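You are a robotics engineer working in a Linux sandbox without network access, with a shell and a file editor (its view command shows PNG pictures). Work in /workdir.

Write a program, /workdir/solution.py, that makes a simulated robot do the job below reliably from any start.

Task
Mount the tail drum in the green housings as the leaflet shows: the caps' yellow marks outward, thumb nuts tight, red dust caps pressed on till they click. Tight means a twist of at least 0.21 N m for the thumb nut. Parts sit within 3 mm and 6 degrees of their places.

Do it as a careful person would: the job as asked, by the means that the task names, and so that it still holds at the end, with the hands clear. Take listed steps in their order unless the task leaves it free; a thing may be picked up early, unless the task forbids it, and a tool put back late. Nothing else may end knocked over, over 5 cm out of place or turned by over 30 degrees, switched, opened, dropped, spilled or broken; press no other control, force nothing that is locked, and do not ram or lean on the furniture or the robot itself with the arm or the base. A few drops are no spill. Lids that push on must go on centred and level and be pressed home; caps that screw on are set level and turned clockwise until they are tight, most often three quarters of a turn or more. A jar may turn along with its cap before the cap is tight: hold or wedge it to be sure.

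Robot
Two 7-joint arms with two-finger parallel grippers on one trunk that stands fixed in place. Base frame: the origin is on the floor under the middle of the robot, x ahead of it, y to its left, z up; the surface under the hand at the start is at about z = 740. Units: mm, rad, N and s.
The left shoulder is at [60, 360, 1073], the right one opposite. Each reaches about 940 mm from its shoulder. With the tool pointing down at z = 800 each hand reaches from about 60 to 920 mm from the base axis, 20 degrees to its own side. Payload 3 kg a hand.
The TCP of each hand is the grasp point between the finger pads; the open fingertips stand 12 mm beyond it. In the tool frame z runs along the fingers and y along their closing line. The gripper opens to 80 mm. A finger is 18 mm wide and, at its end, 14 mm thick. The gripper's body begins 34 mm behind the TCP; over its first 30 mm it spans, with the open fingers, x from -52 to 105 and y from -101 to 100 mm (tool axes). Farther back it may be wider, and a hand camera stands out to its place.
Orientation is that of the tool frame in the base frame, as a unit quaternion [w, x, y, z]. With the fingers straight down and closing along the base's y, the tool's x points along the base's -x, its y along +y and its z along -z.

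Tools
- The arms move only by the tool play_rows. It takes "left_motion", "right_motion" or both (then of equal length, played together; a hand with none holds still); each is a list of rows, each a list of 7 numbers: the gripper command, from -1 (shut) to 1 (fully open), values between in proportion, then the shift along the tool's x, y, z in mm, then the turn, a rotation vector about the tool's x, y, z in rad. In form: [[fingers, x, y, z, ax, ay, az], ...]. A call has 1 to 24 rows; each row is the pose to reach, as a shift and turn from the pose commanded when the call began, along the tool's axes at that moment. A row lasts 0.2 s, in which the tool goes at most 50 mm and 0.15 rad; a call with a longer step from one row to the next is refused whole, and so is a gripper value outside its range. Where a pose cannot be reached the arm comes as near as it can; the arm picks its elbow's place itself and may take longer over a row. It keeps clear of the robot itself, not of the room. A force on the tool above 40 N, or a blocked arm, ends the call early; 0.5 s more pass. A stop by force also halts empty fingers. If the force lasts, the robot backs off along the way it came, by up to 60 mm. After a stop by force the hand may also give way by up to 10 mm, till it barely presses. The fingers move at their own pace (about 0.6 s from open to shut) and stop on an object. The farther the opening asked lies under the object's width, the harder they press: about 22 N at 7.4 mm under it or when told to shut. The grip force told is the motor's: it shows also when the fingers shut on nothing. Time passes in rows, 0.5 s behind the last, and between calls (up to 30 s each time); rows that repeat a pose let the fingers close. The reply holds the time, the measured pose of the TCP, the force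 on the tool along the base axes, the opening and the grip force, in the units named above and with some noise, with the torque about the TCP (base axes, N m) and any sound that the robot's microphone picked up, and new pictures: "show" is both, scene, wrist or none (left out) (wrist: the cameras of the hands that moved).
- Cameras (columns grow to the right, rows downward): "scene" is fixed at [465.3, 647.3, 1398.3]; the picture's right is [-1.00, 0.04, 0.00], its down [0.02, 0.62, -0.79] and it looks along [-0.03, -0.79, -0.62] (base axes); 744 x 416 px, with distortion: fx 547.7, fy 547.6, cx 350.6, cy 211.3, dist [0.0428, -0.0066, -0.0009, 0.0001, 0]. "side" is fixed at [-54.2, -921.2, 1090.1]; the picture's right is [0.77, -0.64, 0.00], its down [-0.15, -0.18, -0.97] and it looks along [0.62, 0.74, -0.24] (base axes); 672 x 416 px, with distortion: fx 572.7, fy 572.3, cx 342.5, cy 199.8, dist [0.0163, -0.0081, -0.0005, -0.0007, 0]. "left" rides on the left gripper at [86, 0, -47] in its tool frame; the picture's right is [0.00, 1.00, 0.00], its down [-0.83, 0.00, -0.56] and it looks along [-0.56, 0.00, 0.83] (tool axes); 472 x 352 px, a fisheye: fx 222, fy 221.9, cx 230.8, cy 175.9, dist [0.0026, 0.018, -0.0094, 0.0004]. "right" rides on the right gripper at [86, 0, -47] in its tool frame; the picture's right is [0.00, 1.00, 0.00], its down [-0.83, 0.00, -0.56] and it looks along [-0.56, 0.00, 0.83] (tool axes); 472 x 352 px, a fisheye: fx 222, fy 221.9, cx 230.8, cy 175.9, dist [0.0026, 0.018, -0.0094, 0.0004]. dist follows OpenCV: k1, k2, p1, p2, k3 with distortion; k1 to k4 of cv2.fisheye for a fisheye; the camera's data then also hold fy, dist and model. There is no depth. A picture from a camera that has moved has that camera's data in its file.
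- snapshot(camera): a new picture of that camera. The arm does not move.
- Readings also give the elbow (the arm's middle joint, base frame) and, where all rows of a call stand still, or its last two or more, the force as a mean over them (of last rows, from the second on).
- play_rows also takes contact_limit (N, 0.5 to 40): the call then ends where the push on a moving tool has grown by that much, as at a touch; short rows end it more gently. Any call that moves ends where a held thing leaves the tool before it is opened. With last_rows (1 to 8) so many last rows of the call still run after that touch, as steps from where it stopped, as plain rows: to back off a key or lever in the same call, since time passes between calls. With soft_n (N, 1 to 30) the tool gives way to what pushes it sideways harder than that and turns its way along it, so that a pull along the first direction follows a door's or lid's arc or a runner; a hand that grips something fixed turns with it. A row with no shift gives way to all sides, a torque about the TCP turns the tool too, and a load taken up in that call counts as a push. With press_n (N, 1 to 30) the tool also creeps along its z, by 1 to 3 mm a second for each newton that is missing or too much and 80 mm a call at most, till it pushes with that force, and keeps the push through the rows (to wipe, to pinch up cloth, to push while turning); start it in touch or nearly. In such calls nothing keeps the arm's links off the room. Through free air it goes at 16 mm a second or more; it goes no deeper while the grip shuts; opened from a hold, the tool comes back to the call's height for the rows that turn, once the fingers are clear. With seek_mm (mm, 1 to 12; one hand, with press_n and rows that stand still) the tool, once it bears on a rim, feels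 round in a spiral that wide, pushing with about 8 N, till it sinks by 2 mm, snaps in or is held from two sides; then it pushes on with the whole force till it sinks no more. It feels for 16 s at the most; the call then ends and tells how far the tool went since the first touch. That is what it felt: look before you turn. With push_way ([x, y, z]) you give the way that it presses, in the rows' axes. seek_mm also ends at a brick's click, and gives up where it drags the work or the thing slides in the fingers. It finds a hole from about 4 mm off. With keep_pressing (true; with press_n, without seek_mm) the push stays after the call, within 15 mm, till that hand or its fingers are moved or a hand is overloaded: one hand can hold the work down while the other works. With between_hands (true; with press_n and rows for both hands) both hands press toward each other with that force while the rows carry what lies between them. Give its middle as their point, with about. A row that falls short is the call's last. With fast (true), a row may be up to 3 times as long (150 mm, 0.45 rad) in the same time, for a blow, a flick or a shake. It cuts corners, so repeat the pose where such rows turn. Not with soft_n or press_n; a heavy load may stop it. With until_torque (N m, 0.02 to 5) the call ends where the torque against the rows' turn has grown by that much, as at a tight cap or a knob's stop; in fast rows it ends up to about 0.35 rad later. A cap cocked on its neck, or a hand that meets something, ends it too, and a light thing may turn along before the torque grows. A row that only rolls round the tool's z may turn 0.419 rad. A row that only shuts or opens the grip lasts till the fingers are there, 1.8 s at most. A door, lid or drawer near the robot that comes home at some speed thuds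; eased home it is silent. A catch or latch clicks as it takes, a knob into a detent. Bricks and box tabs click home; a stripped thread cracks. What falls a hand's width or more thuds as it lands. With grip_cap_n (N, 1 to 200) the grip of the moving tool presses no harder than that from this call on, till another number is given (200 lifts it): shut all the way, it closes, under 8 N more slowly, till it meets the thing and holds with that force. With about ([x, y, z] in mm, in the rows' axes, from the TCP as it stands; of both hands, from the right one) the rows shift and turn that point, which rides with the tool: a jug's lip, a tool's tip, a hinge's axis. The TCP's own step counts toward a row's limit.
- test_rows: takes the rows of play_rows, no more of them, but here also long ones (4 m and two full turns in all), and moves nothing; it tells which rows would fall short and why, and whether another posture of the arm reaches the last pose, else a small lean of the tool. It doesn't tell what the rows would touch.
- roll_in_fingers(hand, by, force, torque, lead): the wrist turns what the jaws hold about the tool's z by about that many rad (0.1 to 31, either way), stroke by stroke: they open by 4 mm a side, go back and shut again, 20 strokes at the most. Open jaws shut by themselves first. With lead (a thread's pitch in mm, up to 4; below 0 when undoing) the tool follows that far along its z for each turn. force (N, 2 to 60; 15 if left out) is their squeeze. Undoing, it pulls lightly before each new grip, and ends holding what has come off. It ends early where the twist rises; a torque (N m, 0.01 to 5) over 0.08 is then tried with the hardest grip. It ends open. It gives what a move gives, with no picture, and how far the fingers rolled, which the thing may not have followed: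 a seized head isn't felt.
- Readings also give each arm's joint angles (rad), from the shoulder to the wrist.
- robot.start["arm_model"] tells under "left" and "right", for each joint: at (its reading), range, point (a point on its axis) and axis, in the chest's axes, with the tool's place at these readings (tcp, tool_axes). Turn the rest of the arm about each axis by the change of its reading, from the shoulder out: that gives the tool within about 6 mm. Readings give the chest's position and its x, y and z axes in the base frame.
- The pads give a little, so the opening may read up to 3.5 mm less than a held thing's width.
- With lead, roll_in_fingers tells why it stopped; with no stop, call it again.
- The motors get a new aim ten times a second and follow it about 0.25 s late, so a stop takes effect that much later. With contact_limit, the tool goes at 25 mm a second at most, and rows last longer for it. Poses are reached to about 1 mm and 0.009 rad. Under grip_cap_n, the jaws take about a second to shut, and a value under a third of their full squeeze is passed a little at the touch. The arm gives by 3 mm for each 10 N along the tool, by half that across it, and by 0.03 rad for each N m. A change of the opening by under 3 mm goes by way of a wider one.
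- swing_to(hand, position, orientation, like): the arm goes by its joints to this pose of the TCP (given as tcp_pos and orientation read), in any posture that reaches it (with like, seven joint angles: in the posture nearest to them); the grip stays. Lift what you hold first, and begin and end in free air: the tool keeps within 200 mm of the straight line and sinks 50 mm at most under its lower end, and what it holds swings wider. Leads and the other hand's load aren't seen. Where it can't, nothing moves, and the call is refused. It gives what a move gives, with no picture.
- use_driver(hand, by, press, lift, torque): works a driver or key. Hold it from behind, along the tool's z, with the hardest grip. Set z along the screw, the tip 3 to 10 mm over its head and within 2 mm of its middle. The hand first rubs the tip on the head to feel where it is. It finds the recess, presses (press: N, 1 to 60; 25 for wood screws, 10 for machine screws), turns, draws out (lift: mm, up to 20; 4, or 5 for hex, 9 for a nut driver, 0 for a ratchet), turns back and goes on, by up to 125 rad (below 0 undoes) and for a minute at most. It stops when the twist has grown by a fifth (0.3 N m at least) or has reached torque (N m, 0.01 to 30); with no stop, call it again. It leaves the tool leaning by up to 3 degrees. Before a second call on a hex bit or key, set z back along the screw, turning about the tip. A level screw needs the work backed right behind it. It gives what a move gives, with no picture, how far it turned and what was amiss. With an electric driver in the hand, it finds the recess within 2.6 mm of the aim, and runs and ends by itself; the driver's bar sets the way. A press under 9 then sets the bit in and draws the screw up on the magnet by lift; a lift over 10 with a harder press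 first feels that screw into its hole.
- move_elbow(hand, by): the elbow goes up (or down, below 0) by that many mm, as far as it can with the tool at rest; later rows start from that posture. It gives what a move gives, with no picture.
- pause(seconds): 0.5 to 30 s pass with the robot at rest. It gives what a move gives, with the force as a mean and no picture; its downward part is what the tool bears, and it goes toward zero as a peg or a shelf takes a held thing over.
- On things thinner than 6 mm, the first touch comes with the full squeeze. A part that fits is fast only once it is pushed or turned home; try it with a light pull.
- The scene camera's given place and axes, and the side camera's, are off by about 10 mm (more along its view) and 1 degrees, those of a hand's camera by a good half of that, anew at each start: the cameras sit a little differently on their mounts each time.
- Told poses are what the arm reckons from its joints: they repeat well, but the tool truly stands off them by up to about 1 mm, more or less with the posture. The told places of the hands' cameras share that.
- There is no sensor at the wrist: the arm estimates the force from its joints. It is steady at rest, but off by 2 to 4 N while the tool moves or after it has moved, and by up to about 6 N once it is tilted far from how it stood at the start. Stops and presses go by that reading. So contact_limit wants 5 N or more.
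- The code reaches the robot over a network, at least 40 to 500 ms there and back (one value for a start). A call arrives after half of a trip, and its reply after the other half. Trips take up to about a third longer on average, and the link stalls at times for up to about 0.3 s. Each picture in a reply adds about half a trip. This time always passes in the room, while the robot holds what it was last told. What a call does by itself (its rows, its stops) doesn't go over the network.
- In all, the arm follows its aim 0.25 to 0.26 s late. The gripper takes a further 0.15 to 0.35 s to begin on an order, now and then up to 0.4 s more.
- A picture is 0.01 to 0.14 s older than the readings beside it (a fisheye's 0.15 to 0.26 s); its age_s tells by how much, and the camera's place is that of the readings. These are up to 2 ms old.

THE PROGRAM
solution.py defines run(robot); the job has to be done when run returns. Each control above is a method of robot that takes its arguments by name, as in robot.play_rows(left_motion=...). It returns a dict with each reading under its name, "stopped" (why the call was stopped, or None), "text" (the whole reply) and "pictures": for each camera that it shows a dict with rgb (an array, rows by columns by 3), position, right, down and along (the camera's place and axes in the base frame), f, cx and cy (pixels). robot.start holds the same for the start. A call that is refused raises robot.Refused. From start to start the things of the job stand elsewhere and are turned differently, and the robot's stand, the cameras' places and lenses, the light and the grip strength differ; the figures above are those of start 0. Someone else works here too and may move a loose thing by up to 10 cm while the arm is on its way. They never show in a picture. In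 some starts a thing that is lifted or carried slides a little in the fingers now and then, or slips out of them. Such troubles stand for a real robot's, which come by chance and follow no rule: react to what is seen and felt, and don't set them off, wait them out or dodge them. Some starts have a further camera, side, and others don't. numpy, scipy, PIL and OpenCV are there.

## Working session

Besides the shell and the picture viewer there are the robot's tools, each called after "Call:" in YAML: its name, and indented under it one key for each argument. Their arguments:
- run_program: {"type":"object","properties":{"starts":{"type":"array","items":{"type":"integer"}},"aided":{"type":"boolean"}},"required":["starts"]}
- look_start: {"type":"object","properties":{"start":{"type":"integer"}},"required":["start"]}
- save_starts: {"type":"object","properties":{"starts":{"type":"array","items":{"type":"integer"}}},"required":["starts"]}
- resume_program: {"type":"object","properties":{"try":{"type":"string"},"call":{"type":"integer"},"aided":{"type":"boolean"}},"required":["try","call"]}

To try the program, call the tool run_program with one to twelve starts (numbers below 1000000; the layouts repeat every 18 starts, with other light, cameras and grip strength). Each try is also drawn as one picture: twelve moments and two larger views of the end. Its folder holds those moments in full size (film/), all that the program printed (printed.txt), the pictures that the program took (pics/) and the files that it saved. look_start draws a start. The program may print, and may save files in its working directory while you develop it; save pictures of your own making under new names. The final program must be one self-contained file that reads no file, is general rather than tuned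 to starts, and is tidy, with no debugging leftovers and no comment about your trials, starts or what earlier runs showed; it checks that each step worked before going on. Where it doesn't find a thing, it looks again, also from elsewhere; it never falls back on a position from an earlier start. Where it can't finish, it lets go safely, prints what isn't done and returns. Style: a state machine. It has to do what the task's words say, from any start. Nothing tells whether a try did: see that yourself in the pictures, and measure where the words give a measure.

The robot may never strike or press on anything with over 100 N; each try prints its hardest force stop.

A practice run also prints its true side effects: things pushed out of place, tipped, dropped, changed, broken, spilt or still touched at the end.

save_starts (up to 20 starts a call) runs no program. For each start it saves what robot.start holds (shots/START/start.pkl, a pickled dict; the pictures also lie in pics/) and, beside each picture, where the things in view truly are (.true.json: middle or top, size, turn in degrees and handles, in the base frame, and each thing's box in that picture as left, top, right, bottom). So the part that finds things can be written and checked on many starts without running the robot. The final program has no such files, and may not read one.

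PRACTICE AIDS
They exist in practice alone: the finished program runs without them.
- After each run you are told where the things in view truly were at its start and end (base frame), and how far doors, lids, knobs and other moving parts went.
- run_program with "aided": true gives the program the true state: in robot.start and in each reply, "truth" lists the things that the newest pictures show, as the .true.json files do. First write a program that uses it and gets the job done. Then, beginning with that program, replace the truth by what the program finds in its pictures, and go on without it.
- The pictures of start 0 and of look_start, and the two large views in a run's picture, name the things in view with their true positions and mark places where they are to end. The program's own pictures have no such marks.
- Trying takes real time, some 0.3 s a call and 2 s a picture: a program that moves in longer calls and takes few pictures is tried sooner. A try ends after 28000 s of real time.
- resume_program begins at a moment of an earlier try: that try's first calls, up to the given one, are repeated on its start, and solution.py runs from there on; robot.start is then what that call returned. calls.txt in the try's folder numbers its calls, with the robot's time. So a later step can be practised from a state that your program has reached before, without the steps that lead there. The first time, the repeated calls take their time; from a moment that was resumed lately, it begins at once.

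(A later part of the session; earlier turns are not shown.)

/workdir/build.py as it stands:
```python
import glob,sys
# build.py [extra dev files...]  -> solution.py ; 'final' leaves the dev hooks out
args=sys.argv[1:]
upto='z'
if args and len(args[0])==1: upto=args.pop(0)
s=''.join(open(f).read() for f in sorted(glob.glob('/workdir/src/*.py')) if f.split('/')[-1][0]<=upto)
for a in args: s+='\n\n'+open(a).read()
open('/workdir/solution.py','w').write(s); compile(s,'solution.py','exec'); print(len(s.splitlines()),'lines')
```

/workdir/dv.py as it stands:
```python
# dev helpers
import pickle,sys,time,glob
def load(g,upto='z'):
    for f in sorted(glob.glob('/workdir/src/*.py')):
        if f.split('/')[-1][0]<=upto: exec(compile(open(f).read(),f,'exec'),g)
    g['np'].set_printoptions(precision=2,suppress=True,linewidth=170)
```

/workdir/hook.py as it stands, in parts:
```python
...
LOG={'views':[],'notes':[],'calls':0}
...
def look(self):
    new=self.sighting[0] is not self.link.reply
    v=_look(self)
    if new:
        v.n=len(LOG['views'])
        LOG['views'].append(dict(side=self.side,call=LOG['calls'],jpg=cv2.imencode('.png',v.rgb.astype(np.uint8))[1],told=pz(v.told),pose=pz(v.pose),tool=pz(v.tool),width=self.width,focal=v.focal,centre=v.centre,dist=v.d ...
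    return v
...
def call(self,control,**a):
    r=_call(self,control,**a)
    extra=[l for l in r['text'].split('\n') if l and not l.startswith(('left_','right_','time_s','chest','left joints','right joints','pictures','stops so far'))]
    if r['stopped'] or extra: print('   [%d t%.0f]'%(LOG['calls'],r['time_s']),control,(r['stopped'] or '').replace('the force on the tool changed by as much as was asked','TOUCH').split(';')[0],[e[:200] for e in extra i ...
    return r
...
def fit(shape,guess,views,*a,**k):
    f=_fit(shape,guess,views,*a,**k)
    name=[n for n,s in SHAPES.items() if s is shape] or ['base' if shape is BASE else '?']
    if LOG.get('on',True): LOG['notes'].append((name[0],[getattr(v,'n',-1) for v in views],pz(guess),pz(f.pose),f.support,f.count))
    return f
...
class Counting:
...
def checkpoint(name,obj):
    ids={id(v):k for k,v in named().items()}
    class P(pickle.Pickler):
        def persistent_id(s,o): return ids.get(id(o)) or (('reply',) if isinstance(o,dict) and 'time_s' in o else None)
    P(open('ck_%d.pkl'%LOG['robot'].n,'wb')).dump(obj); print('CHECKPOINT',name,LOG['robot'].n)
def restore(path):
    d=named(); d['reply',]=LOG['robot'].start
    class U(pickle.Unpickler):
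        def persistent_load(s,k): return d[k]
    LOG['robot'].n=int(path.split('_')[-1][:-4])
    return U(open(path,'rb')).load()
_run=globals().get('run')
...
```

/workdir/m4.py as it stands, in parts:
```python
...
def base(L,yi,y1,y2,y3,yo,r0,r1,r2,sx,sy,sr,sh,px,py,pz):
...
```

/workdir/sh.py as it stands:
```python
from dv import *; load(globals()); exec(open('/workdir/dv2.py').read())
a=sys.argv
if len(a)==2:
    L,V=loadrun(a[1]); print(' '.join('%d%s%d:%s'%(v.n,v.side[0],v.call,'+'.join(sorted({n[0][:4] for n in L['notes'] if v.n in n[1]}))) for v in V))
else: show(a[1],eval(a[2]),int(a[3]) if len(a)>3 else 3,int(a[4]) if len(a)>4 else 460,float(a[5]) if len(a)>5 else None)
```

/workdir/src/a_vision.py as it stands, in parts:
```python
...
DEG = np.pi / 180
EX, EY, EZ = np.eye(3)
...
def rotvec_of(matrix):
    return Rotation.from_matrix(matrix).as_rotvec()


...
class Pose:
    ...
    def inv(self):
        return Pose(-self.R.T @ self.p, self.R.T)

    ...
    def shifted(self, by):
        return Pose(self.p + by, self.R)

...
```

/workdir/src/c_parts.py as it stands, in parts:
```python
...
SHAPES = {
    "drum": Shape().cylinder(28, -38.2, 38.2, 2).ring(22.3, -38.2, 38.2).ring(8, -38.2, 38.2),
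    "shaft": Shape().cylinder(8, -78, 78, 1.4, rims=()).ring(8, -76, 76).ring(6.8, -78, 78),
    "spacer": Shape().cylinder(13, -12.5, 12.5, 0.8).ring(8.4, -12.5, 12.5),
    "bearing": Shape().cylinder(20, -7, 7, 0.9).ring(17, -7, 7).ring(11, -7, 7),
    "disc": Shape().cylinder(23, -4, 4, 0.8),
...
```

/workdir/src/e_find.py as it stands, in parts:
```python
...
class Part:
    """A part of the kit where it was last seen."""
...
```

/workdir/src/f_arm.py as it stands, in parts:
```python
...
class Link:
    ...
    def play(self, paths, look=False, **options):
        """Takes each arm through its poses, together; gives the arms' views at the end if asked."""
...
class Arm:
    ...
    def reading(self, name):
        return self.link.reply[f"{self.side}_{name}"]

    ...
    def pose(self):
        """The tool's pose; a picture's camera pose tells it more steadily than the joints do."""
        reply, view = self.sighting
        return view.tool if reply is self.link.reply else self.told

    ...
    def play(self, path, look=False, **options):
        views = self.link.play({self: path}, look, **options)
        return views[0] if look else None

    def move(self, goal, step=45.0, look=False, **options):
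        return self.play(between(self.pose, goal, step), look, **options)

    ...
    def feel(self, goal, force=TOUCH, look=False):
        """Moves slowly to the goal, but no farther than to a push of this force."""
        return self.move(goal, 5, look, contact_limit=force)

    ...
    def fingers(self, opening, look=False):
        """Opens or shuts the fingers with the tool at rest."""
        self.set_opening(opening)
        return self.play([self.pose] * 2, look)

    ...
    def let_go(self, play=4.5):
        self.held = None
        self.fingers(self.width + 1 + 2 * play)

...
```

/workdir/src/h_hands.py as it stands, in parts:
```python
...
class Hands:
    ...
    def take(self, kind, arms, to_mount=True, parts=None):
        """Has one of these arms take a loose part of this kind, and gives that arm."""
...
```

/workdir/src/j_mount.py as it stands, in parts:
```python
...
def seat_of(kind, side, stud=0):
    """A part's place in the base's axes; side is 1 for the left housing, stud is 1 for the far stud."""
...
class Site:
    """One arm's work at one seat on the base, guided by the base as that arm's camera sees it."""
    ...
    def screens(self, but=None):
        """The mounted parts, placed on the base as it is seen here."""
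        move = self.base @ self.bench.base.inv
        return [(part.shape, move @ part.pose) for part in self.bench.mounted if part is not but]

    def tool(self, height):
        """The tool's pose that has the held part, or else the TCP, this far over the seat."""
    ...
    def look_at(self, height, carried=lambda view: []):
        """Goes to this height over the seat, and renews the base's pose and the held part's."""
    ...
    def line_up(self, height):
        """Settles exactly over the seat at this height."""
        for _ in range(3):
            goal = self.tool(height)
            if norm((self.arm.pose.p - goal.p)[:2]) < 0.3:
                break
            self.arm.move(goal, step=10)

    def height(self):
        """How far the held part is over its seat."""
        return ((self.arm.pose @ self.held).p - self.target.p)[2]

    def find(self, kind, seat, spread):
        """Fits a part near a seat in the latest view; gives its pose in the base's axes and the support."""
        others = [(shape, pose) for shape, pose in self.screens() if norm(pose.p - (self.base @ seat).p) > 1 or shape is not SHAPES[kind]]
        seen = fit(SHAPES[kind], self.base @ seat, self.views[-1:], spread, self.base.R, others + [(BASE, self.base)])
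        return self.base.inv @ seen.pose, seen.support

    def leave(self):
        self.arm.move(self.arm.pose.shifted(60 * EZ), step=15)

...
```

View /workdir/runs/013_start0/film.png

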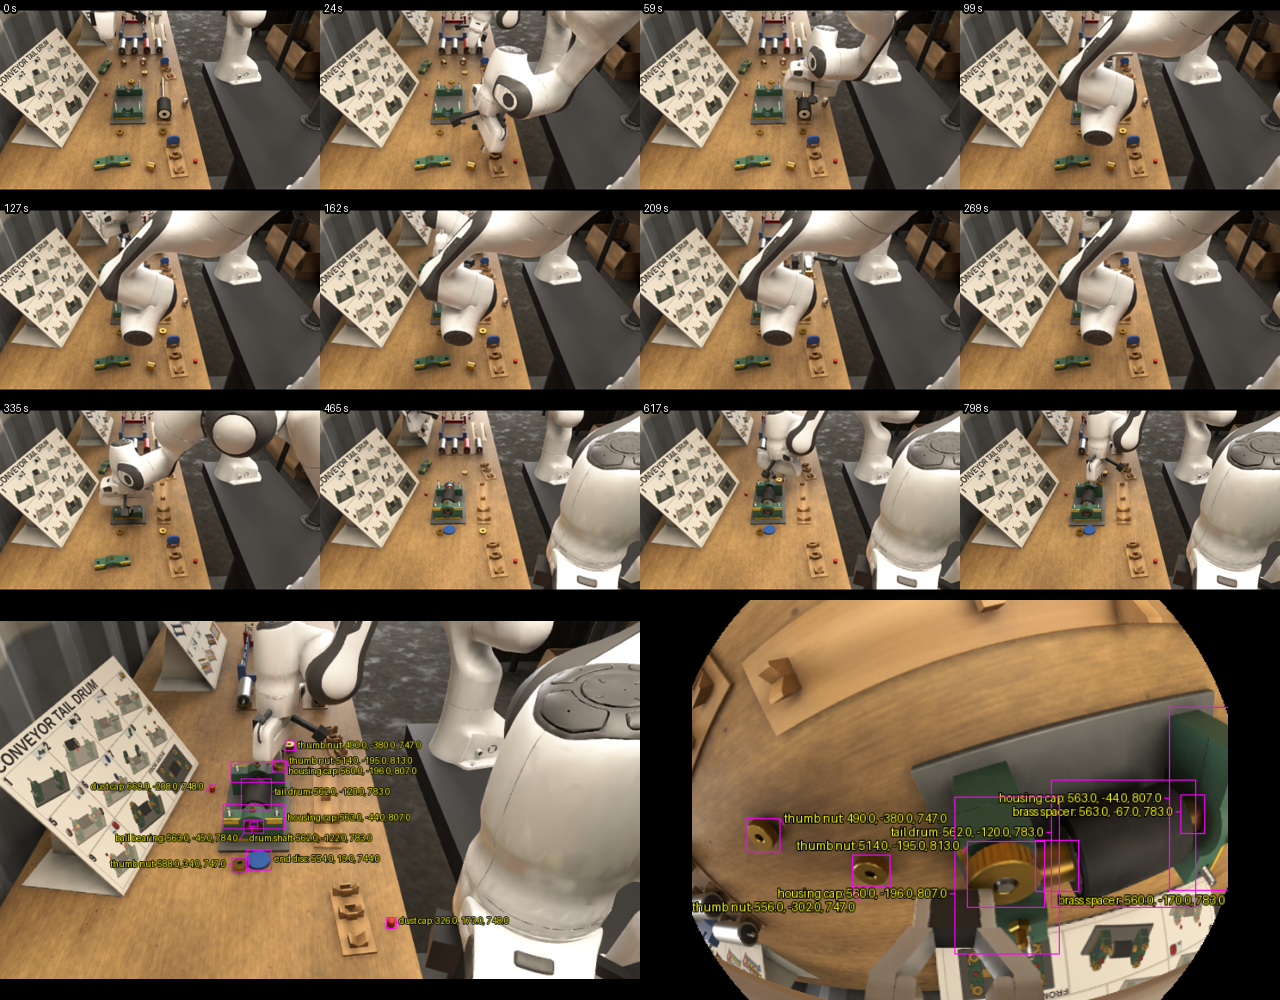

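```bash
cd /workdir; for d in runs/00[5-9]* runs/01*; do echo $d $(stat -c %y $d/printed.txt | cut -c12-19) $(stat -c %y $d/solution.py 2>/dev/null| cut -c12-19) $(tail -1 $d/calls.txt); done; python sh.py 013_start0 "[0,1,2,3,4]" 3 400 45
```

```text
runs/005_start0 15:49:53 15:49:21 13 32.2 s test_rows
runs/005_start1 15:49:52 15:49:21 13 26.2 s test_rows
runs/005_start2 15:50:15 15:49:45 13 28.0 s test_rows
runs/005_start3 15:49:51 15:49:21 13 25.6 s test_rows
runs/005_start4 15:49:53 15:49:20 13 31.5 s test_rows
runs/005_start5 15:50:14 15:49:45 13 25.7 s test_rows
runs/005_start6 15:50:28 15:50:02 13 26.4 s test_rows
runs/005_start7 15:50:14 15:49:44 13 26.0 s test_rows
runs/005_start8 15:50:13 15:49:41 13 29.1 s test_rows
runs/006_start10 15:57:17 15:57:17 11 28.0 s play_rows
runs/006_start11 15:56:49 15:56:48 11 32.6 s play_rows
runs/006_start12 15:57:39 15:57:38 11 25.9 s play_rows
runs/006_start13 15:56:50 15:56:49 11 31.6 s play_rows
runs/006_start14 15:57:15 15:57:15 11 33.4 s play_rows
runs/006_start15 15:57:18 15:57:17 11 26.2 s play_rows
runs/006_start16 15:57:18 15:57:17 11 28.8 s play_rows
runs/006_start17 15:56:49 15:56:49 11 27.1 s play_rows
runs/006_start9 15:56:49 15:56:49 11 28.8 s play_rows
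runs/007_start0 16:34:04 16:32:23 49 106.0 s play_rows
runs/008_start0 16:36:36 16:36:10 11 32.6 s play_rows
runs/008_start1 16:36:38 16:36:13 11 27.8 s play_rows
runs/008_start16 16:36:39 16:36:12 11 30.9 s play_rows
runs/008_start3 16:36:35 16:36:10 11 28.5 s play_rows
runs/009_start0 17:36:15 17:32:00 102 256.2 s play_rows
runs/010_start0 17:45:46 17:40:31 131 336.9 s play_rows
runs/011_start0 17:51:30 17:47:58 82 215.5 s play_rows
runs/012_start0 18:04:09 17:55:27 222 524.4 s snapshot
runs/013_start0 18:19:57 18:06:20 231 797.4 s snapshot
```

View /workdir/v/a.png

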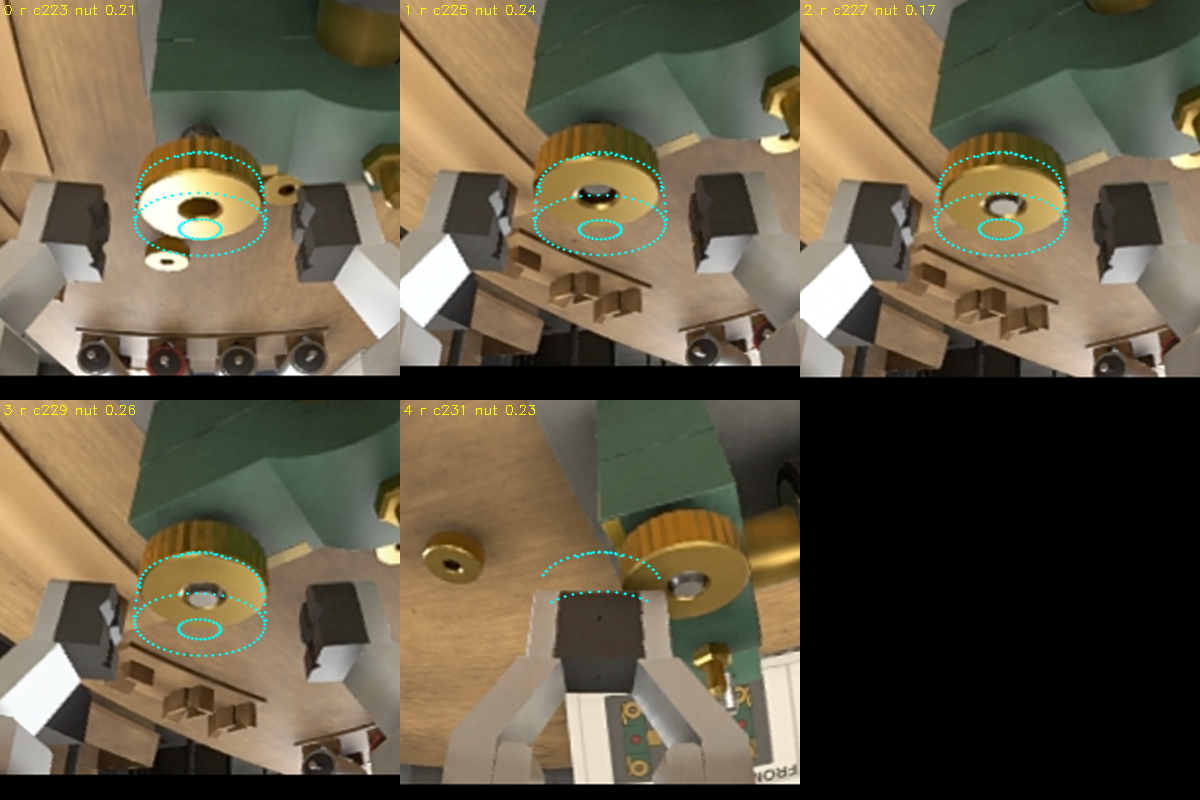

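```bash
cd /workdir; python sh.py 012_start0 "[97,98]" 2 620
```

```text
(no output)
```

View /workdir/v/a.png

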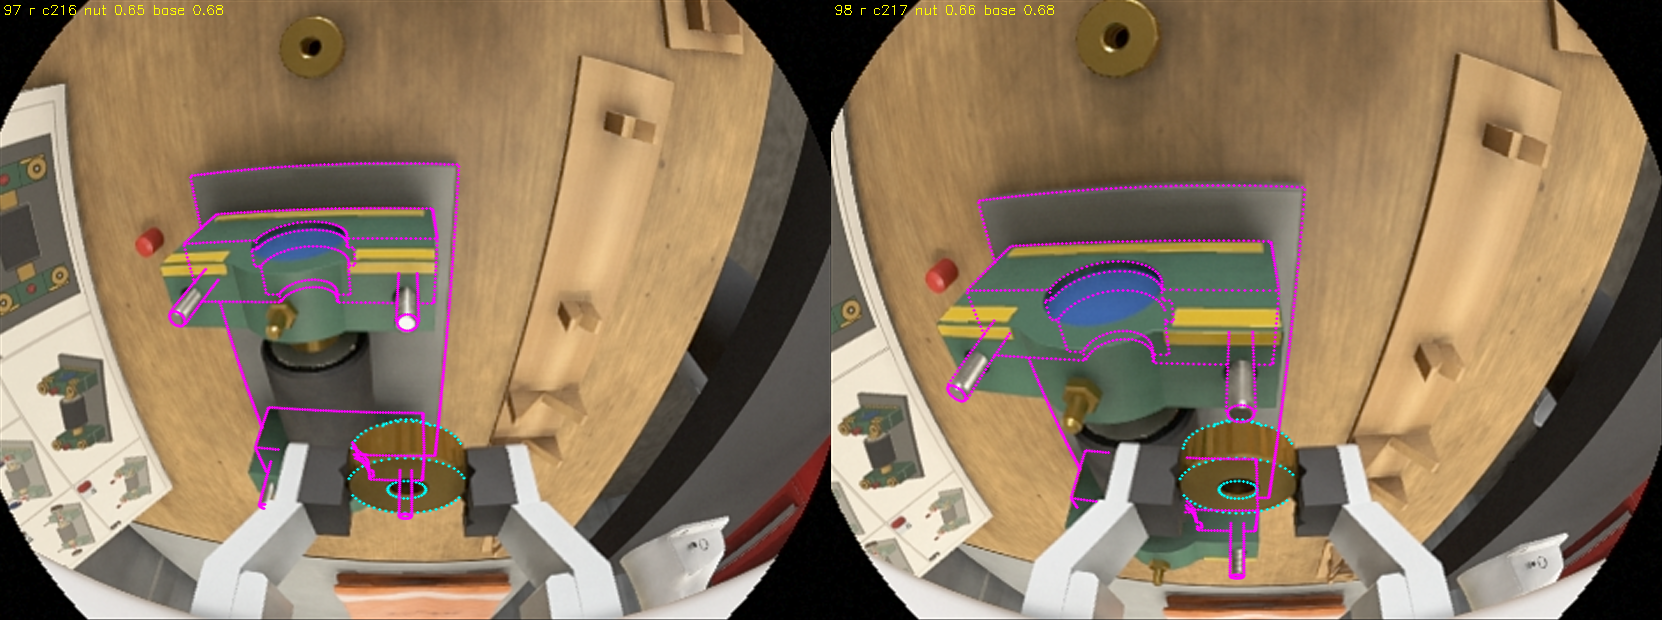

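```bash
cd /workdir; python - <<'EOF'
s=open('hook.py').read()
s=s.replace("""        def persistent_id(s,o): return ids.get(id(o)) or (('reply',) if isinstance(o,dict) and 'time_s' in o else None)""",
"""        def persistent_id(s,o): return ids.get(id(o)) or (('reply',) if isinstance(o,dict) and 'time_s' in o else None)""")
s=s.replace("    return U(open(path,'rb')).load()","    o=U(open(path,'rb')).load()\n    H=o[0] if isinstance(o,tuple) else o\n    H=getattr(H,'hands',H)\n    for a in H.arms: a.sighting=None,None\n    return o")
open('hook.py','w').write(s)
EOF
cat > exp4.py <<'EOF'
exec(open('/workdir/exp3.py').read().split('def main')[0])
def tr(r,*names): return [(t['name'][:5],t['centre'],t['yaw']) for t in r.get('truth',[]) if t['name'] in names and t['centre'][2]>790]
def main(robot):
    H,site=restore('/workdir/runs/012_start0/ck_221.pkl')
    R=H.arms[1]
    print(R.pose.p,site.height())
    R.play([R.pose]*2,press_n=8,seek_mm=3)
    print(H.link.reply['text']); print(R.pose.p,site.height())
    R.look(); 
    for k in range(4):
        r=H.link.call('roll_in_fingers',hand='right',by=31,force=15,torque=0.27,lead=1.25)
        print([l for l in r['text'].split('\n') if not l.startswith(('left','chest'))], tr(r,'thumb nut','housing cap'))
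        v=R.look(); v.screens=v.screens[:1]
        f=fit(SHAPES['nut'],R.pose@site.held,[v],[1,1,3,1,1,.01]); print('nut',site.base.inv(f.pose.p),f.support,'tool',site.base.inv(R.pose.p))
        if r['stopped'] or r['fingers rolled']<12: break
    R.held=None
    R.move(R.pose.shifted(50*EZ),step=15)
    print(tr(H.link.reply,'thumb nut','housing cap'))
    checkpoint('tight',H)
EOF
python build.py hook.py exp4.py
```

```text
1711 lines
```

Call:
resume_program:
  try: "012_start0"
  call: 221
  aided: true

```text
start 0: the program ran to its end; ended at 705 s after 9 calls; force stops 0; side effects: none; picture: runs/014_start0/film.png
truly, at the start (base frame, mm): tail drum middle [415.0, -58.0, 786.0], turned -93.0 degrees; drum shaft middle [408.0, -218.0, 768.0], turned -93.0 degrees; brass spacer middle [476.0, 193.0, 753.0], turned -19.0 degrees; ball bearing middle [320.0, -119.0, 760.0], turned 147.0 degrees; end disc middle [396.0, 107.0, 780.0], turned -85.0 degrees; housing cap middle [602.0, 172.0, 763.0], turned 97.0 degrees; brass spacer middle [603.0, -478.0, 753.0], turned 124.0 degrees; ball bearing middle [497.0, -475.0, 760.0], turned -78.0 degrees; end disc middle [383.0, -445.0, 780.0], turned -77.0 degrees; housing cap middle [700.0, -442.0, 763.0], turned 166.0 degrees; dust cap middle [326.0, 173.0, 748.0], turned 107.0 degrees; thumb nut middle [426.0, 36.0, 747.0], turned -176.0 degrees; thumb nut middle [588.0, 34.0, 747.0], turned -27.0 degrees; dust cap middle [669.0, -208.0, 748.0], turned -77.0 degrees; thumb nut middle [556.0, -302.0, 747.0], turned -168.0 degrees; thumb nut middle [490.0, -380.0, 747.0], turned 74.0 degrees
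truly, at the end (base frame, mm): tail drum middle [560.0, -129.0, 783.0], turned -90.0 degrees; drum shaft middle [560.0, -131.0, 783.0], turned 90.0 degrees; brass spacer middle [560.0, -77.0, 783.0], turned 90.0 degrees; end disc middle [553.0, 18.0, 744.0], turned 163.0 degrees; housing cap middle [560.0, -54.0, 807.0], turned 90.0 degrees; brass spacer middle [560.0, -180.0, 783.0], turned -90.0 degrees; ball bearing middle [560.0, -55.0, 784.0], turned 90.0 degrees; end disc middle [560.0, -213.0, 783.0], turned -90.0 degrees; housing cap middle [560.0, -205.0, 807.0], turned -90.0 degrees; dust cap middle [326.0, 173.0, 748.0], turned 107.0 degrees; thumb nut middle [514.0, -206.0, 813.0], turned 169.0 degrees; thumb nut middle [588.0, 34.0, 747.0], turned -27.0 degrees; dust cap middle [669.0, -208.0, 748.0], turned -77.0 degrees; thumb nut middle [556.0, -302.0, 747.0], turned -168.0 degrees; thumb nut middle [490.0, -380.0, 747.0], turned 74.0 degrees; bearing bed middle [560.0, -130.0, 781.0], turned -90.0 degrees
```

```bash
cd /workdir; cat runs/014_start0/printed.txt | cut -c1-900 | grep -v '^ *$'| grep -v '^left_\|^chest' | head -60
```

```text
[ 514.9 -204.7  840.7] 15.384467198124526
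   [222 t532] play_rows stopped in row 2 (right hand): it sank and bears again, or is held from two sides ['the right tool went since the first touch: [0.0, 0.4, -0.6]']
time_s: 531.5
right_tcp_pos: [514.7, -204.7, 832.1]
right_orientation: [0.011, -0.703, 0.711, 0.004]
right_ft_force: [0.3, 0.8, 1.0]
right_mean force: [0.25, 0.23, 7.79]
right_torque: [0.04, 0.02, 0.04]
right_gripper_width: 27.0
right_grip_force: 22.1
right_joint angles: [-0.126, 0.288, 0.414, 2.466, -0.246, 0.408, -1.063]
right_elbow: [225.0, -347.0, 1354.9]
right joints allow a turn about the tool's z of: [4.014, -3.142]
the right tool went since the first touch: [0.0, 0.4, -0.6]
stopped in row 2 (right hand): it sank and bears again, or is held from two sides; the commanded pose is now the measured one
[ 514.7 -204.7  832.1] 6.78257367402432
   [224 t598] roll_in_fingers  ['fingers rolled: 19.373', 'strokes: 7']
['time_s: 597.6', 'right_tcp_pos: [515.2, -206.0, 828.6]', 'right_orientation: [-0.004, 0.87, 0.492, 0.009]', 'right_ft_force: [-0.5, 1.1, -0.1]', 'right_mean force: [-1.21, 1.31, -0.48]', 'right_torque: [-0.18, -0.03, 0.03]', 'right_gripper_width: 42.1', 'right_grip_force: 0.1', 'right_joint angles: [1.005, 0.342, -0.614, 2.45, 0.504, 0.438, 2.072]', 'right_elbow: [191.1, -242.1, 1348.0]', 'fingers rolled: 19.373', 'strokes: 7'] [('housi', [560.0, -54.0, 807.0], 90.0), ('housi', [560.0, -206.0, 807.0], -90.0), ('thumb', [514.0, -206.0, 817.0], 161.0)]
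nut [-45.24 -75.11  34.24] 0.7068535346341485 tool [-45.03 -75.9   44.98]
   [226 t663] roll_in_fingers  ['fingers rolled: 15.708', 'strokes: 6']
['time_s: 663.0', 'right_tcp_pos: [514.3, -205.7, 825.0]', 'right_orientation: [-0.007, 0.875, 0.485, 0.014]', 'right_ft_force: [0.3, 2.9, 1.5]', 'right_mean force: [0.33, 2.78, 1.24]', 'right_torque: [-0.29, 0.0, 0.09]', 'right_gripper_width: 42.1', 'right_grip_force: 0.0', 'right_joint angles: [0.984, 0.344, -0.59, 2.456, 0.524, 0.419, 2.073]', 'right_elbow: [193.1, -242.9, 1347.2]', 'fingers rolled: 15.708', 'strokes: 6'] [('housi', [560.0, -54.0, 807.0], 90.0), ('housi', [560.0, -206.0, 807.0], -90.0), ('thumb', [514.0, -206.0, 814.0], -19.0)]
nut [-45.78 -75.02  31.23] 0.6535366191060733 tool [-46.42 -75.63  41.67]
   [228 t702] roll_in_fingers the twist at the wrist rose to the torque asked for ['fingers rolled: 3.665', 'strokes: 4']
['time_s: 702.1', 'right_tcp_pos: [514.1, -205.9, 825.9]', 'right_orientation: [0.009, -0.181, 0.983, 0.004]', 'right_ft_force: [-1.0, 1.6, 0.4]', 'right_mean force: [-1.25, 1.45, 0.27]', 'right_torque: [-0.2, -0.1, 0.06]', 'right_gripper_width: 42.1', 'right_grip_force: 0.1', 'right_joint angles: [0.45, 0.276, -0.11, 2.475, 0.098, 0.375, -0.11]', 'right_elbow: [213.0, -296.2, 1355.2]', 'fingers rolled: 3.665', 'strokes: 4', 'stopped: the twist at the wrist rose to the torque asked for'] [('housi', [560.0, -54.0, 807.0], 90.0), ('housi', [560.0, -205.0, 807.0], -90.0), ('thumb', [514.0, -206.0, 813.0], 169.0)]
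nut [-46.99 -75.65  30.03] 0.6819463136678011 tool [-46.81 -76.2   42.11]
[('housi', [560.0, -54.0, 807.0], 90.0), ('housi', [560.0, -205.0, 807.0], -90.0), ('thumb', [514.0, -206.0, 813.0], 169.0)]
CHECKPOINT tight 230
```

```bash
cd /workdir; cat > exp4.py <<'EOF'
exec(open('/workdir/exp3.py').read().split('def main')[0])
def tr(r,*names): return [(t['name'][:5],t['centre'],t['yaw'],t.get('tilt')) for t in r.get('truth',[]) if t['name'] in names and t['centre'][2]>790]
def main(robot):
    H=restore('/workdir/runs/014_start0/ck_230.pkl'); LOG['robot'].n=229
    L,R=H.arms; R.held=None
    R.grip=-1; R.play([R.pose]*5,soft_n=2); p0=R.pose
    H.link.call('pause',seconds=0.5)
    print('shut',R.width,R.reading('grip_force'),R.reading('torque'),tr(H.link.reply,'thumb nut'))
    for k in range(14):
        H.link.call('play_rows',right_motion=[[-1,0,0,0,0,0,0.012 if k<8 else 0.04]]*3)
        print(k,'turned %.1f'%(rotvec_of(R.pose.R@p0.R.T)[2]/DEG),R.reading('torque'),R.reading('ft_force'),tr(H.link.reply,'thumb nut','housing cap')[1:])
        if abs(R.reading('torque')[2])>0.6: break
    R.fingers(42); print('open',R.reading('torque'))
    R.move(R.pose.shifted(50*EZ),step=15)
    H.bench.mounted.append(Part('nut',H.bench.base@seat_of('nut',-1,-1)))
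    for arm,side in ((R,-1),(L,1)):
        H.take('dust cap',[arm])
        site=Site(H,arm,seat_of('dust cap',side),np.arange(4)*np.pi/2)
        for h in (60,20): site.look_at(h)
        site.line_up(15)
        for f in (7,12,18):
            arm.feel(site.tool(-5),f); print('dust',f,site.height(),arm.reading('ft_force'),tr(H.link.reply,'dust cap'),H.link.sounds)
            if 'click' in H.link.sounds: break
        H.link.sounds=''
        arm.look()
        arm.let_go(); site.leave(); site.look_at(40); p,s=site.find('dust cap',site.seat,[1,1,3,2,2,.01]); print(p.p,s,tr(H.link.reply,'dust cap'))
EOF
python build.py hook.py exp4.py
```

```text
1718 lines
```

Call:
resume_program:
  try: "014_start0"
  call: 229
  aided: true

```text
start 0: the program ran to its end; ended at 764 s after 35 calls; force stops 0; side effects: none; picture: runs/015_start0/film.png
truly, at the start (base frame, mm): tail drum middle [415.0, -58.0, 786.0], turned -93.0 degrees; drum shaft middle [408.0, -218.0, 768.0], turned -93.0 degrees; brass spacer middle [476.0, 193.0, 753.0], turned -19.0 degrees; ball bearing middle [320.0, -119.0, 760.0], turned 147.0 degrees; end disc middle [396.0, 107.0, 780.0], turned -85.0 degrees; housing cap middle [602.0, 172.0, 763.0], turned 97.0 degrees; brass spacer middle [603.0, -478.0, 753.0], turned 124.0 degrees; ball bearing middle [497.0, -475.0, 760.0], turned -78.0 degrees; end disc middle [383.0, -445.0, 780.0], turned -77.0 degrees; housing cap middle [700.0, -442.0, 763.0], turned 166.0 degrees; dust cap middle [326.0, 173.0, 748.0], turned 107.0 degrees; thumb nut middle [426.0, 36.0, 747.0], turned -176.0 degrees; thumb nut middle [588.0, 34.0, 747.0], turned -27.0 degrees; dust cap middle [669.0, -208.0, 748.0], turned -77.0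 degrees; thumb nut middle [556.0, -302.0, 747.0], turned -168.0 degrees; thumb nut middle [490.0, -380.0, 747.0], turned 74.0 degrees
truly, at the end (base frame, mm): tail drum middle [560.0, -129.0, 783.0], turned -90.0 degrees; drum shaft middle [560.0, -131.0, 783.0], turned 90.0 degrees; brass spacer middle [560.0, -77.0, 783.0], turned 90.0 degrees; end disc middle [553.0, 18.0, 744.0], turned 163.0 degrees; housing cap middle [560.0, -54.0, 807.0], turned 90.0 degrees; ball bearing middle [560.0, -55.0, 784.0], turned 90.0 degrees; end disc middle [560.0, -213.0, 783.0], turned -90.0 degrees; housing cap middle [560.0, -205.0, 807.0], turned -90.0 degrees; dust cap middle [560.0, -205.0, 828.0], turned 93.0 degrees; thumb nut middle [514.0, -206.0, 813.0], turned 167.0 degrees; thumb nut middle [588.0, 34.0, 747.0], turned -27.0 degrees; dust cap middle [669.0, -208.0, 748.0], turned -77.0 degrees; thumb nut middle [556.0, -302.0, 747.0], turned -168.0 degrees; thumb nut middle [490.0, -380.0, 747.0], turned 74.0 degrees; bearing bed middle [560.0, -130.0, 781.0], turned -90.0 degrees; drum cradle middle [412.0, -158.0, 755.0], turned -93.0 degrees
```

```bash
cd /workdir; cat runs/015_start0/printed.txt | cut -c1-500 | grep -v '^ *$'| grep -v '^left_\|^chest' | head -80
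```

```text
shut 27.0 21.9 [-0.15, -0.05, 0.09] [('thumb', [514.0, -206.0, 813.0], 169.0, 0)]
0 turned -0.2 [-0.09, -0.03, 0.27] [-0.7, 1.4, -0.2] [('housi', [560.0, -205.0, 807.0], -90.0, 0), ('thumb', [514.0, -206.0, 813.0], 169.0, 0)]
1 turned -0.7 [-0.14, -0.03, 0.26] [-0.3, 1.5, 0.2] [('housi', [560.0, -205.0, 807.0], -90.0, 0), ('thumb', [514.0, -206.0, 813.0], 169.0, 0)]
2 turned -1.4 [-0.17, -0.04, 0.22] [-0.1, 1.7, 0.2] [('housi', [560.0, -205.0, 807.0], -90.0, 0), ('thumb', [514.0, -206.0, 813.0], 168.0, 0)]
3 turned -2.2 [-0.16, -0.03, 0.2] [0.0, 1.2, 0.0] [('housi', [560.0, -205.0, 807.0], -90.0, 0), ('thumb', [514.0, -206.0, 813.0], 168.0, 0)]
4 turned -2.9 [-0.27, -0.12, 0.33] [0.1, 0.9, 0.0] [('housi', [560.0, -205.0, 807.0], -90.0, 0), ('thumb', [514.0, -206.0, 813.0], 168.0, 0)]
5 turned -3.3 [-0.23, -0.04, 0.34] [0.0, 2.0, -0.2] [('housi', [560.0, -205.0, 807.0], -90.0, 0), ('thumb', [514.0, -206.0, 813.0], 168.0, 0)]
6 turned -4.1 [-0.21, -0.06, 0.37] [-0.1, 1.9, -0.4] [('housi', [560.0, -205.0, 807.0], -90.0, 0), ('thumb', [514.0, -206.0, 813.0], 167.0, 0)]
7 turned -4.8 [-0.2, -0.05, 0.28] [0.0, 2.3, 0.1] [('housi', [560.0, -205.0, 807.0], -90.0, 0), ('thumb', [514.0, -206.0, 813.0], 167.0, 0)]
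8 turned -7.4 [-0.21, -0.12, 0.2] [-0.8, 2.6, 0.2] [('housi', [560.0, -205.0, 807.0], -90.0, 0), ('thumb', [514.0, -206.0, 813.0], 167.0, 0)]
9 turned -9.6 [-0.35, -0.12, 0.23] [-0.4, 1.8, 0.5] [('housi', [560.0, -205.0, 807.0], -90.0, 0), ('thumb', [514.0, -206.0, 813.0], 167.0, 0)]
10 turned -12.0 [-0.01, 0.05, 0.2] [1.3, 0.8, 0.6] [('housi', [560.0, -205.0, 807.0], -90.0, 0), ('thumb', [514.0, -205.0, 813.0], 167.0, 0)]
11 turned -14.2 [-0.11, 0.01, 0.25] [0.7, 1.2, 0.5] [('housi', [560.0, -205.0, 807.0], -90.0, 0), ('thumb', [514.0, -205.0, 813.0], 167.0, 0)]
12 turned -16.5 [-0.23, 0.01, 0.23] [0.1, 1.9, 1.3] [('housi', [560.0, -205.0, 807.0], -90.0, 0), ('thumb', [514.0, -205.0, 813.0], 167.0, 0)]
13 turned -18.9 [-0.27, 0.01, 0.19] [0.7, 1.6, 0.8] [('housi', [560.0, -205.0, 807.0], -90.0, 0), ('thumb', [514.0, -205.0, 813.0], 167.0, 0)]
open [-0.2, -0.02, 0.1]
pick right dust cap cost 0.0 True [327.39 174.63 747.89] moved [ 1.37  1.51 -0.07] merit 0.70 w 13.3 [0.33 0.   7.06] t743
   hold v2 dust cap  [0.33 0.   7.06] firm [-0.42  0.3  -0.31] free [-2.04  0.33  0.89] ax [-0.13  0.    0.  ] 0.67
   base v2 [0.51 1.63 0.45] [ 0.08 -0.   -0.01] 0.80 420
   hold v3 dust cap  [0.33 0.   7.06] firm [-0.42  0.35 -0.19] free [-1.61  0.36  0.67] ax [-0.33  0.01  0.  ] 0.68
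   base v3 [0.44 1.55 0.34] [ 0.11 -0.04 -0.  ] 0.79 761
   [258 t756] play_rows stopped in row 5 (right hand): TOUCH ['heard: snap']
dust 7 0.7150791866575901 [-0.1, 1.3, 0.5] [('dust ', [560.0, -205.0, 828.0], 93.0, 0)] heard: snap
   [259 t757] play_rows stopped in row 2 (right hand): TOUCH []
dust 12 0.7141635787950236 [-1.2, 0.9, 2.9] [('dust ', [560.0, -205.0, 828.0], 93.0, 0)] heard: snap
dust 18 0.7177270252913104 [-8.4, -0.5, 15.9] [('dust ', [560.0, -205.0, 828.0], 93.0, 0)] heard: snap
   base v5 [0.35 1.36 0.29] [ 0.11 -0.06  0.  ] 0.74 714
[  0.17 -74.78  43.17] 0.6890105409576781 [('dust ', [560.0, -205.0, 828.0], 93.0, 0)]
Traceback (most recent call last):
  File "solution.py", line 1688, in run
    try: globals().get('main',_run)(LOG['robot'])
         ~~~~~~~~~~~~~~~~~~~~~~~~~~^^^^^^^^^^^^^^
  File "solution.py", line 1709, in main
    H.take('dust cap',[arm])
    ~~~~~~^^^^^^^^^^^^^^^^^^
  File "solution.py", line 1225, in take
    raise Trouble(f"no {kind} could be taken")
<run_path>.Trouble: no dust cap could be taken
```

```bash
cd /workdir; cat > exp4.py <<'EOF'
exec(open('/workdir/exp3.py').read().split('def main')[0])
def yaw(r): return [t['yaw'] for t in r.get('truth',[]) if t['name']=='thumb nut' and t['centre'][2]>790]
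def main(robot):
    H=restore('/workdir/runs/014_start0/ck_230.pkl'); LOG['robot'].n=229
    L,R=H.arms; R.held=None
    rb=robot.r
    def tz(n=4): return np.array([rb.pause(seconds=0.5)['right_torque'][2] for _ in range(n)])
    def roll(g,a,n=6,**k):
        q0=H.link.reply['right_joint angles'][6]; p0=R.pose
        H.link.reply=r=rb.play_rows(right_motion=[[g,0,0,0,0,0,a*(i+1)/n] for i in range(n)],**k)
        print('  roll g%.1f a%.2f'%(g,a),k,'->','STOP' if r['stopped'] else 'end','%.1f deg'%(rotvec_of(R.pose.R@p0.R.T)[2]/DEG),'tz',r['right_torque'][2],yaw(r),[l for l in r['text'].split('\n') if 'heard' in l])
        return r
    g=R.grip=0.05
    print('rest',tz(8))
    roll(g,-0.6); print(tz())
    roll(g,0.6); print(tz())
    for T in (0.04,0.08,0.12,0.2):
        roll(g,-0.4); p=R.pose; roll(g,0.4,until_torque=T)
    # undo
    R.grip=-1; R.play([R.pose]*5,soft_n=2)
    roll(-1,-0.5,12); print(tz())
    for T in (0.06,0.1,0.14,0.18,0.22,0.26,0.3,0.35,0.4,0.5):
        R.fingers(36); roll(R.grip,-0.45,3); roll(R.grip,0.1,2); R.grip=-1; R.play([R.pose]*5,soft_n=2)
        roll(-1,0.35,14,until_torque=T)
    R.fingers(36)
    for T in (0.35,0.5):
        r=H.link.call('roll_in_fingers',hand='right',by=3,force=25,torque=T,lead=1.25); print(T,yaw(r))
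    v=R.look()
EOF
python build.py hook.py exp4.py
```

```text
1720 lines
```

Call:
resume_program:
  try: "014_start0"
  call: 229
  aided: true

```text
start 0: the program ran to its end; ended at 891 s after 86 calls; force stops 0; side effects: none; picture: runs/016_start0/film.png
truly, at the start (base frame, mm): tail drum middle [415.0, -58.0, 786.0], turned -93.0 degrees; drum shaft middle [408.0, -218.0, 768.0], turned -93.0 degrees; brass spacer middle [476.0, 193.0, 753.0], turned -19.0 degrees; ball bearing middle [320.0, -119.0, 760.0], turned 147.0 degrees; end disc middle [396.0, 107.0, 780.0], turned -85.0 degrees; housing cap middle [602.0, 172.0, 763.0], turned 97.0 degrees; brass spacer middle [603.0, -478.0, 753.0], turned 124.0 degrees; ball bearing middle [497.0, -475.0, 760.0], turned -78.0 degrees; end disc middle [383.0, -445.0, 780.0], turned -77.0 degrees; housing cap middle [700.0, -442.0, 763.0], turned 166.0 degrees; dust cap middle [326.0, 173.0, 748.0], turned 107.0 degrees; thumb nut middle [426.0, 36.0, 747.0], turned -176.0 degrees; thumb nut middle [588.0, 34.0, 747.0], turned -27.0 degrees; dust cap middle [669.0, -208.0, 748.0], turned -77.0 degrees; thumb nut middle [556.0, -302.0, 747.0], turned -168.0 degrees; thumb nut middle [490.0, -380.0, 747.0], turned 74.0 degrees
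truly, at the end (base frame, mm): tail drum middle [560.0, -129.0, 783.0], turned -90.0 degrees; drum shaft middle [559.0, -131.0, 783.0], turned 90.0 degrees; brass spacer middle [560.0, -77.0, 783.0], turned 89.0 degrees; end disc middle [553.0, 18.0, 744.0], turned 163.0 degrees; housing cap middle [559.0, -54.0, 807.0], turned 90.0 degrees; brass spacer middle [559.0, -180.0, 783.0], turned -90.0 degrees; ball bearing middle [560.0, -55.0, 784.0], turned 90.0 degrees; end disc middle [559.0, -213.0, 783.0], turned -90.0 degrees; housing cap middle [560.0, -205.0, 807.0], turned -90.0 degrees; dust cap middle [326.0, 173.0, 748.0], turned 107.0 degrees; thumb nut middle [513.0, -206.0, 813.0], turned 165.0 degrees; thumb nut middle [588.0, 34.0, 747.0], turned -27.0 degrees; dust cap middle [669.0, -208.0, 748.0], turned -77.0 degrees; thumb nut middle [556.0, -302.0, 747.0], turned -168.0 degrees; thumb nut middle [490.0, -380.0, 747.0], turned 74.0 degrees; bearing bed middle [559.0, -130.0, 781.0], turned -90.0 degrees
```

```bash
cd /workdir; cat runs/016_start0/printed.txt | cut -c1-300 | grep -v '^ *$'| grep -v 'a-0.45\|a0.10' | head -80
```

```text
rest [0.06 0.07 0.08 0.09 0.08 0.08 0.08 0.09]
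  roll g0.1 a-0.60 {} -> end 34.6 deg tz 0.08 [169.0] []
[0.06 0.07 0.07 0.06]
  roll g0.1 a0.60 {} -> end -34.5 deg tz 0.1 [169.0] []
[0.11 0.11 0.1  0.11]
  roll g0.1 a-0.40 {} -> end 23.1 deg tz 0.14 [169.0] []
  roll g0.1 a0.40 {'until_torque': 0.04} -> end -23.1 deg tz -0.02 [169.0] []
  roll g0.1 a-0.40 {} -> end 22.8 deg tz 0.11 [169.0] []
  roll g0.1 a0.40 {'until_torque': 0.08} -> STOP -22.9 deg tz 0.16 [169.0] []
  roll g0.1 a-0.40 {} -> end 23.2 deg tz 0.07 [169.0] []
  roll g0.1 a0.40 {'until_torque': 0.12} -> end -22.7 deg tz 0.0 [169.0] []
  roll g0.1 a-0.40 {} -> end 22.7 deg tz 0.15 [169.0] []
  roll g0.1 a0.40 {'until_torque': 0.2} -> end -22.6 deg tz 0.08 [169.0] []
  roll g-1.0 a-0.50 {} -> end 28.7 deg tz -0.01 [-164.0] []
[0.02 0.03 0.04 0.04]
  roll g-1.0 a0.35 {'until_torque': 0.06} -> STOP -2.9 deg tz 0.14 [-167.0] []
  roll g-1.0 a0.35 {'until_torque': 0.1} -> STOP -14.0 deg tz 0.05 [179.0] []
  roll g-1.0 a0.35 {'until_torque': 0.14} -> STOP -2.6 deg tz -0.02 [176.0] []
  roll g-1.0 a0.35 {'until_torque': 0.18} -> STOP -2.8 deg tz -0.06 [173.0] []
  roll g-1.0 a0.35 {'until_torque': 0.22} -> STOP -1.9 deg tz 0.1 [174.0] []
  roll g-1.0 a0.35 {'until_torque': 0.26} -> STOP -10.1 deg tz 0.0 [172.0] []
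  roll g-1.0 a0.35 {'until_torque': 0.3} -> end -19.6 deg tz 0.27 [169.0] []
  roll g-1.0 a0.35 {'until_torque': 0.35} -> end -20.0 deg tz 0.1 [168.0] []
  roll g-1.0 a0.35 {'until_torque': 0.4} -> STOP -6.3 deg tz 0.22 [168.0] []
  roll g-1.0 a0.35 {'until_torque': 0.5} -> end -19.5 deg tz 0.41 [168.0] []
   [252 t872] roll_in_fingers  ['fingers rolled: 3.002', 'strokes: 3']
0.35 [166.0]
   [253 t891] roll_in_fingers  ['fingers rolled: 3.002', 'strokes: 3']
0.5 [165.0]
```

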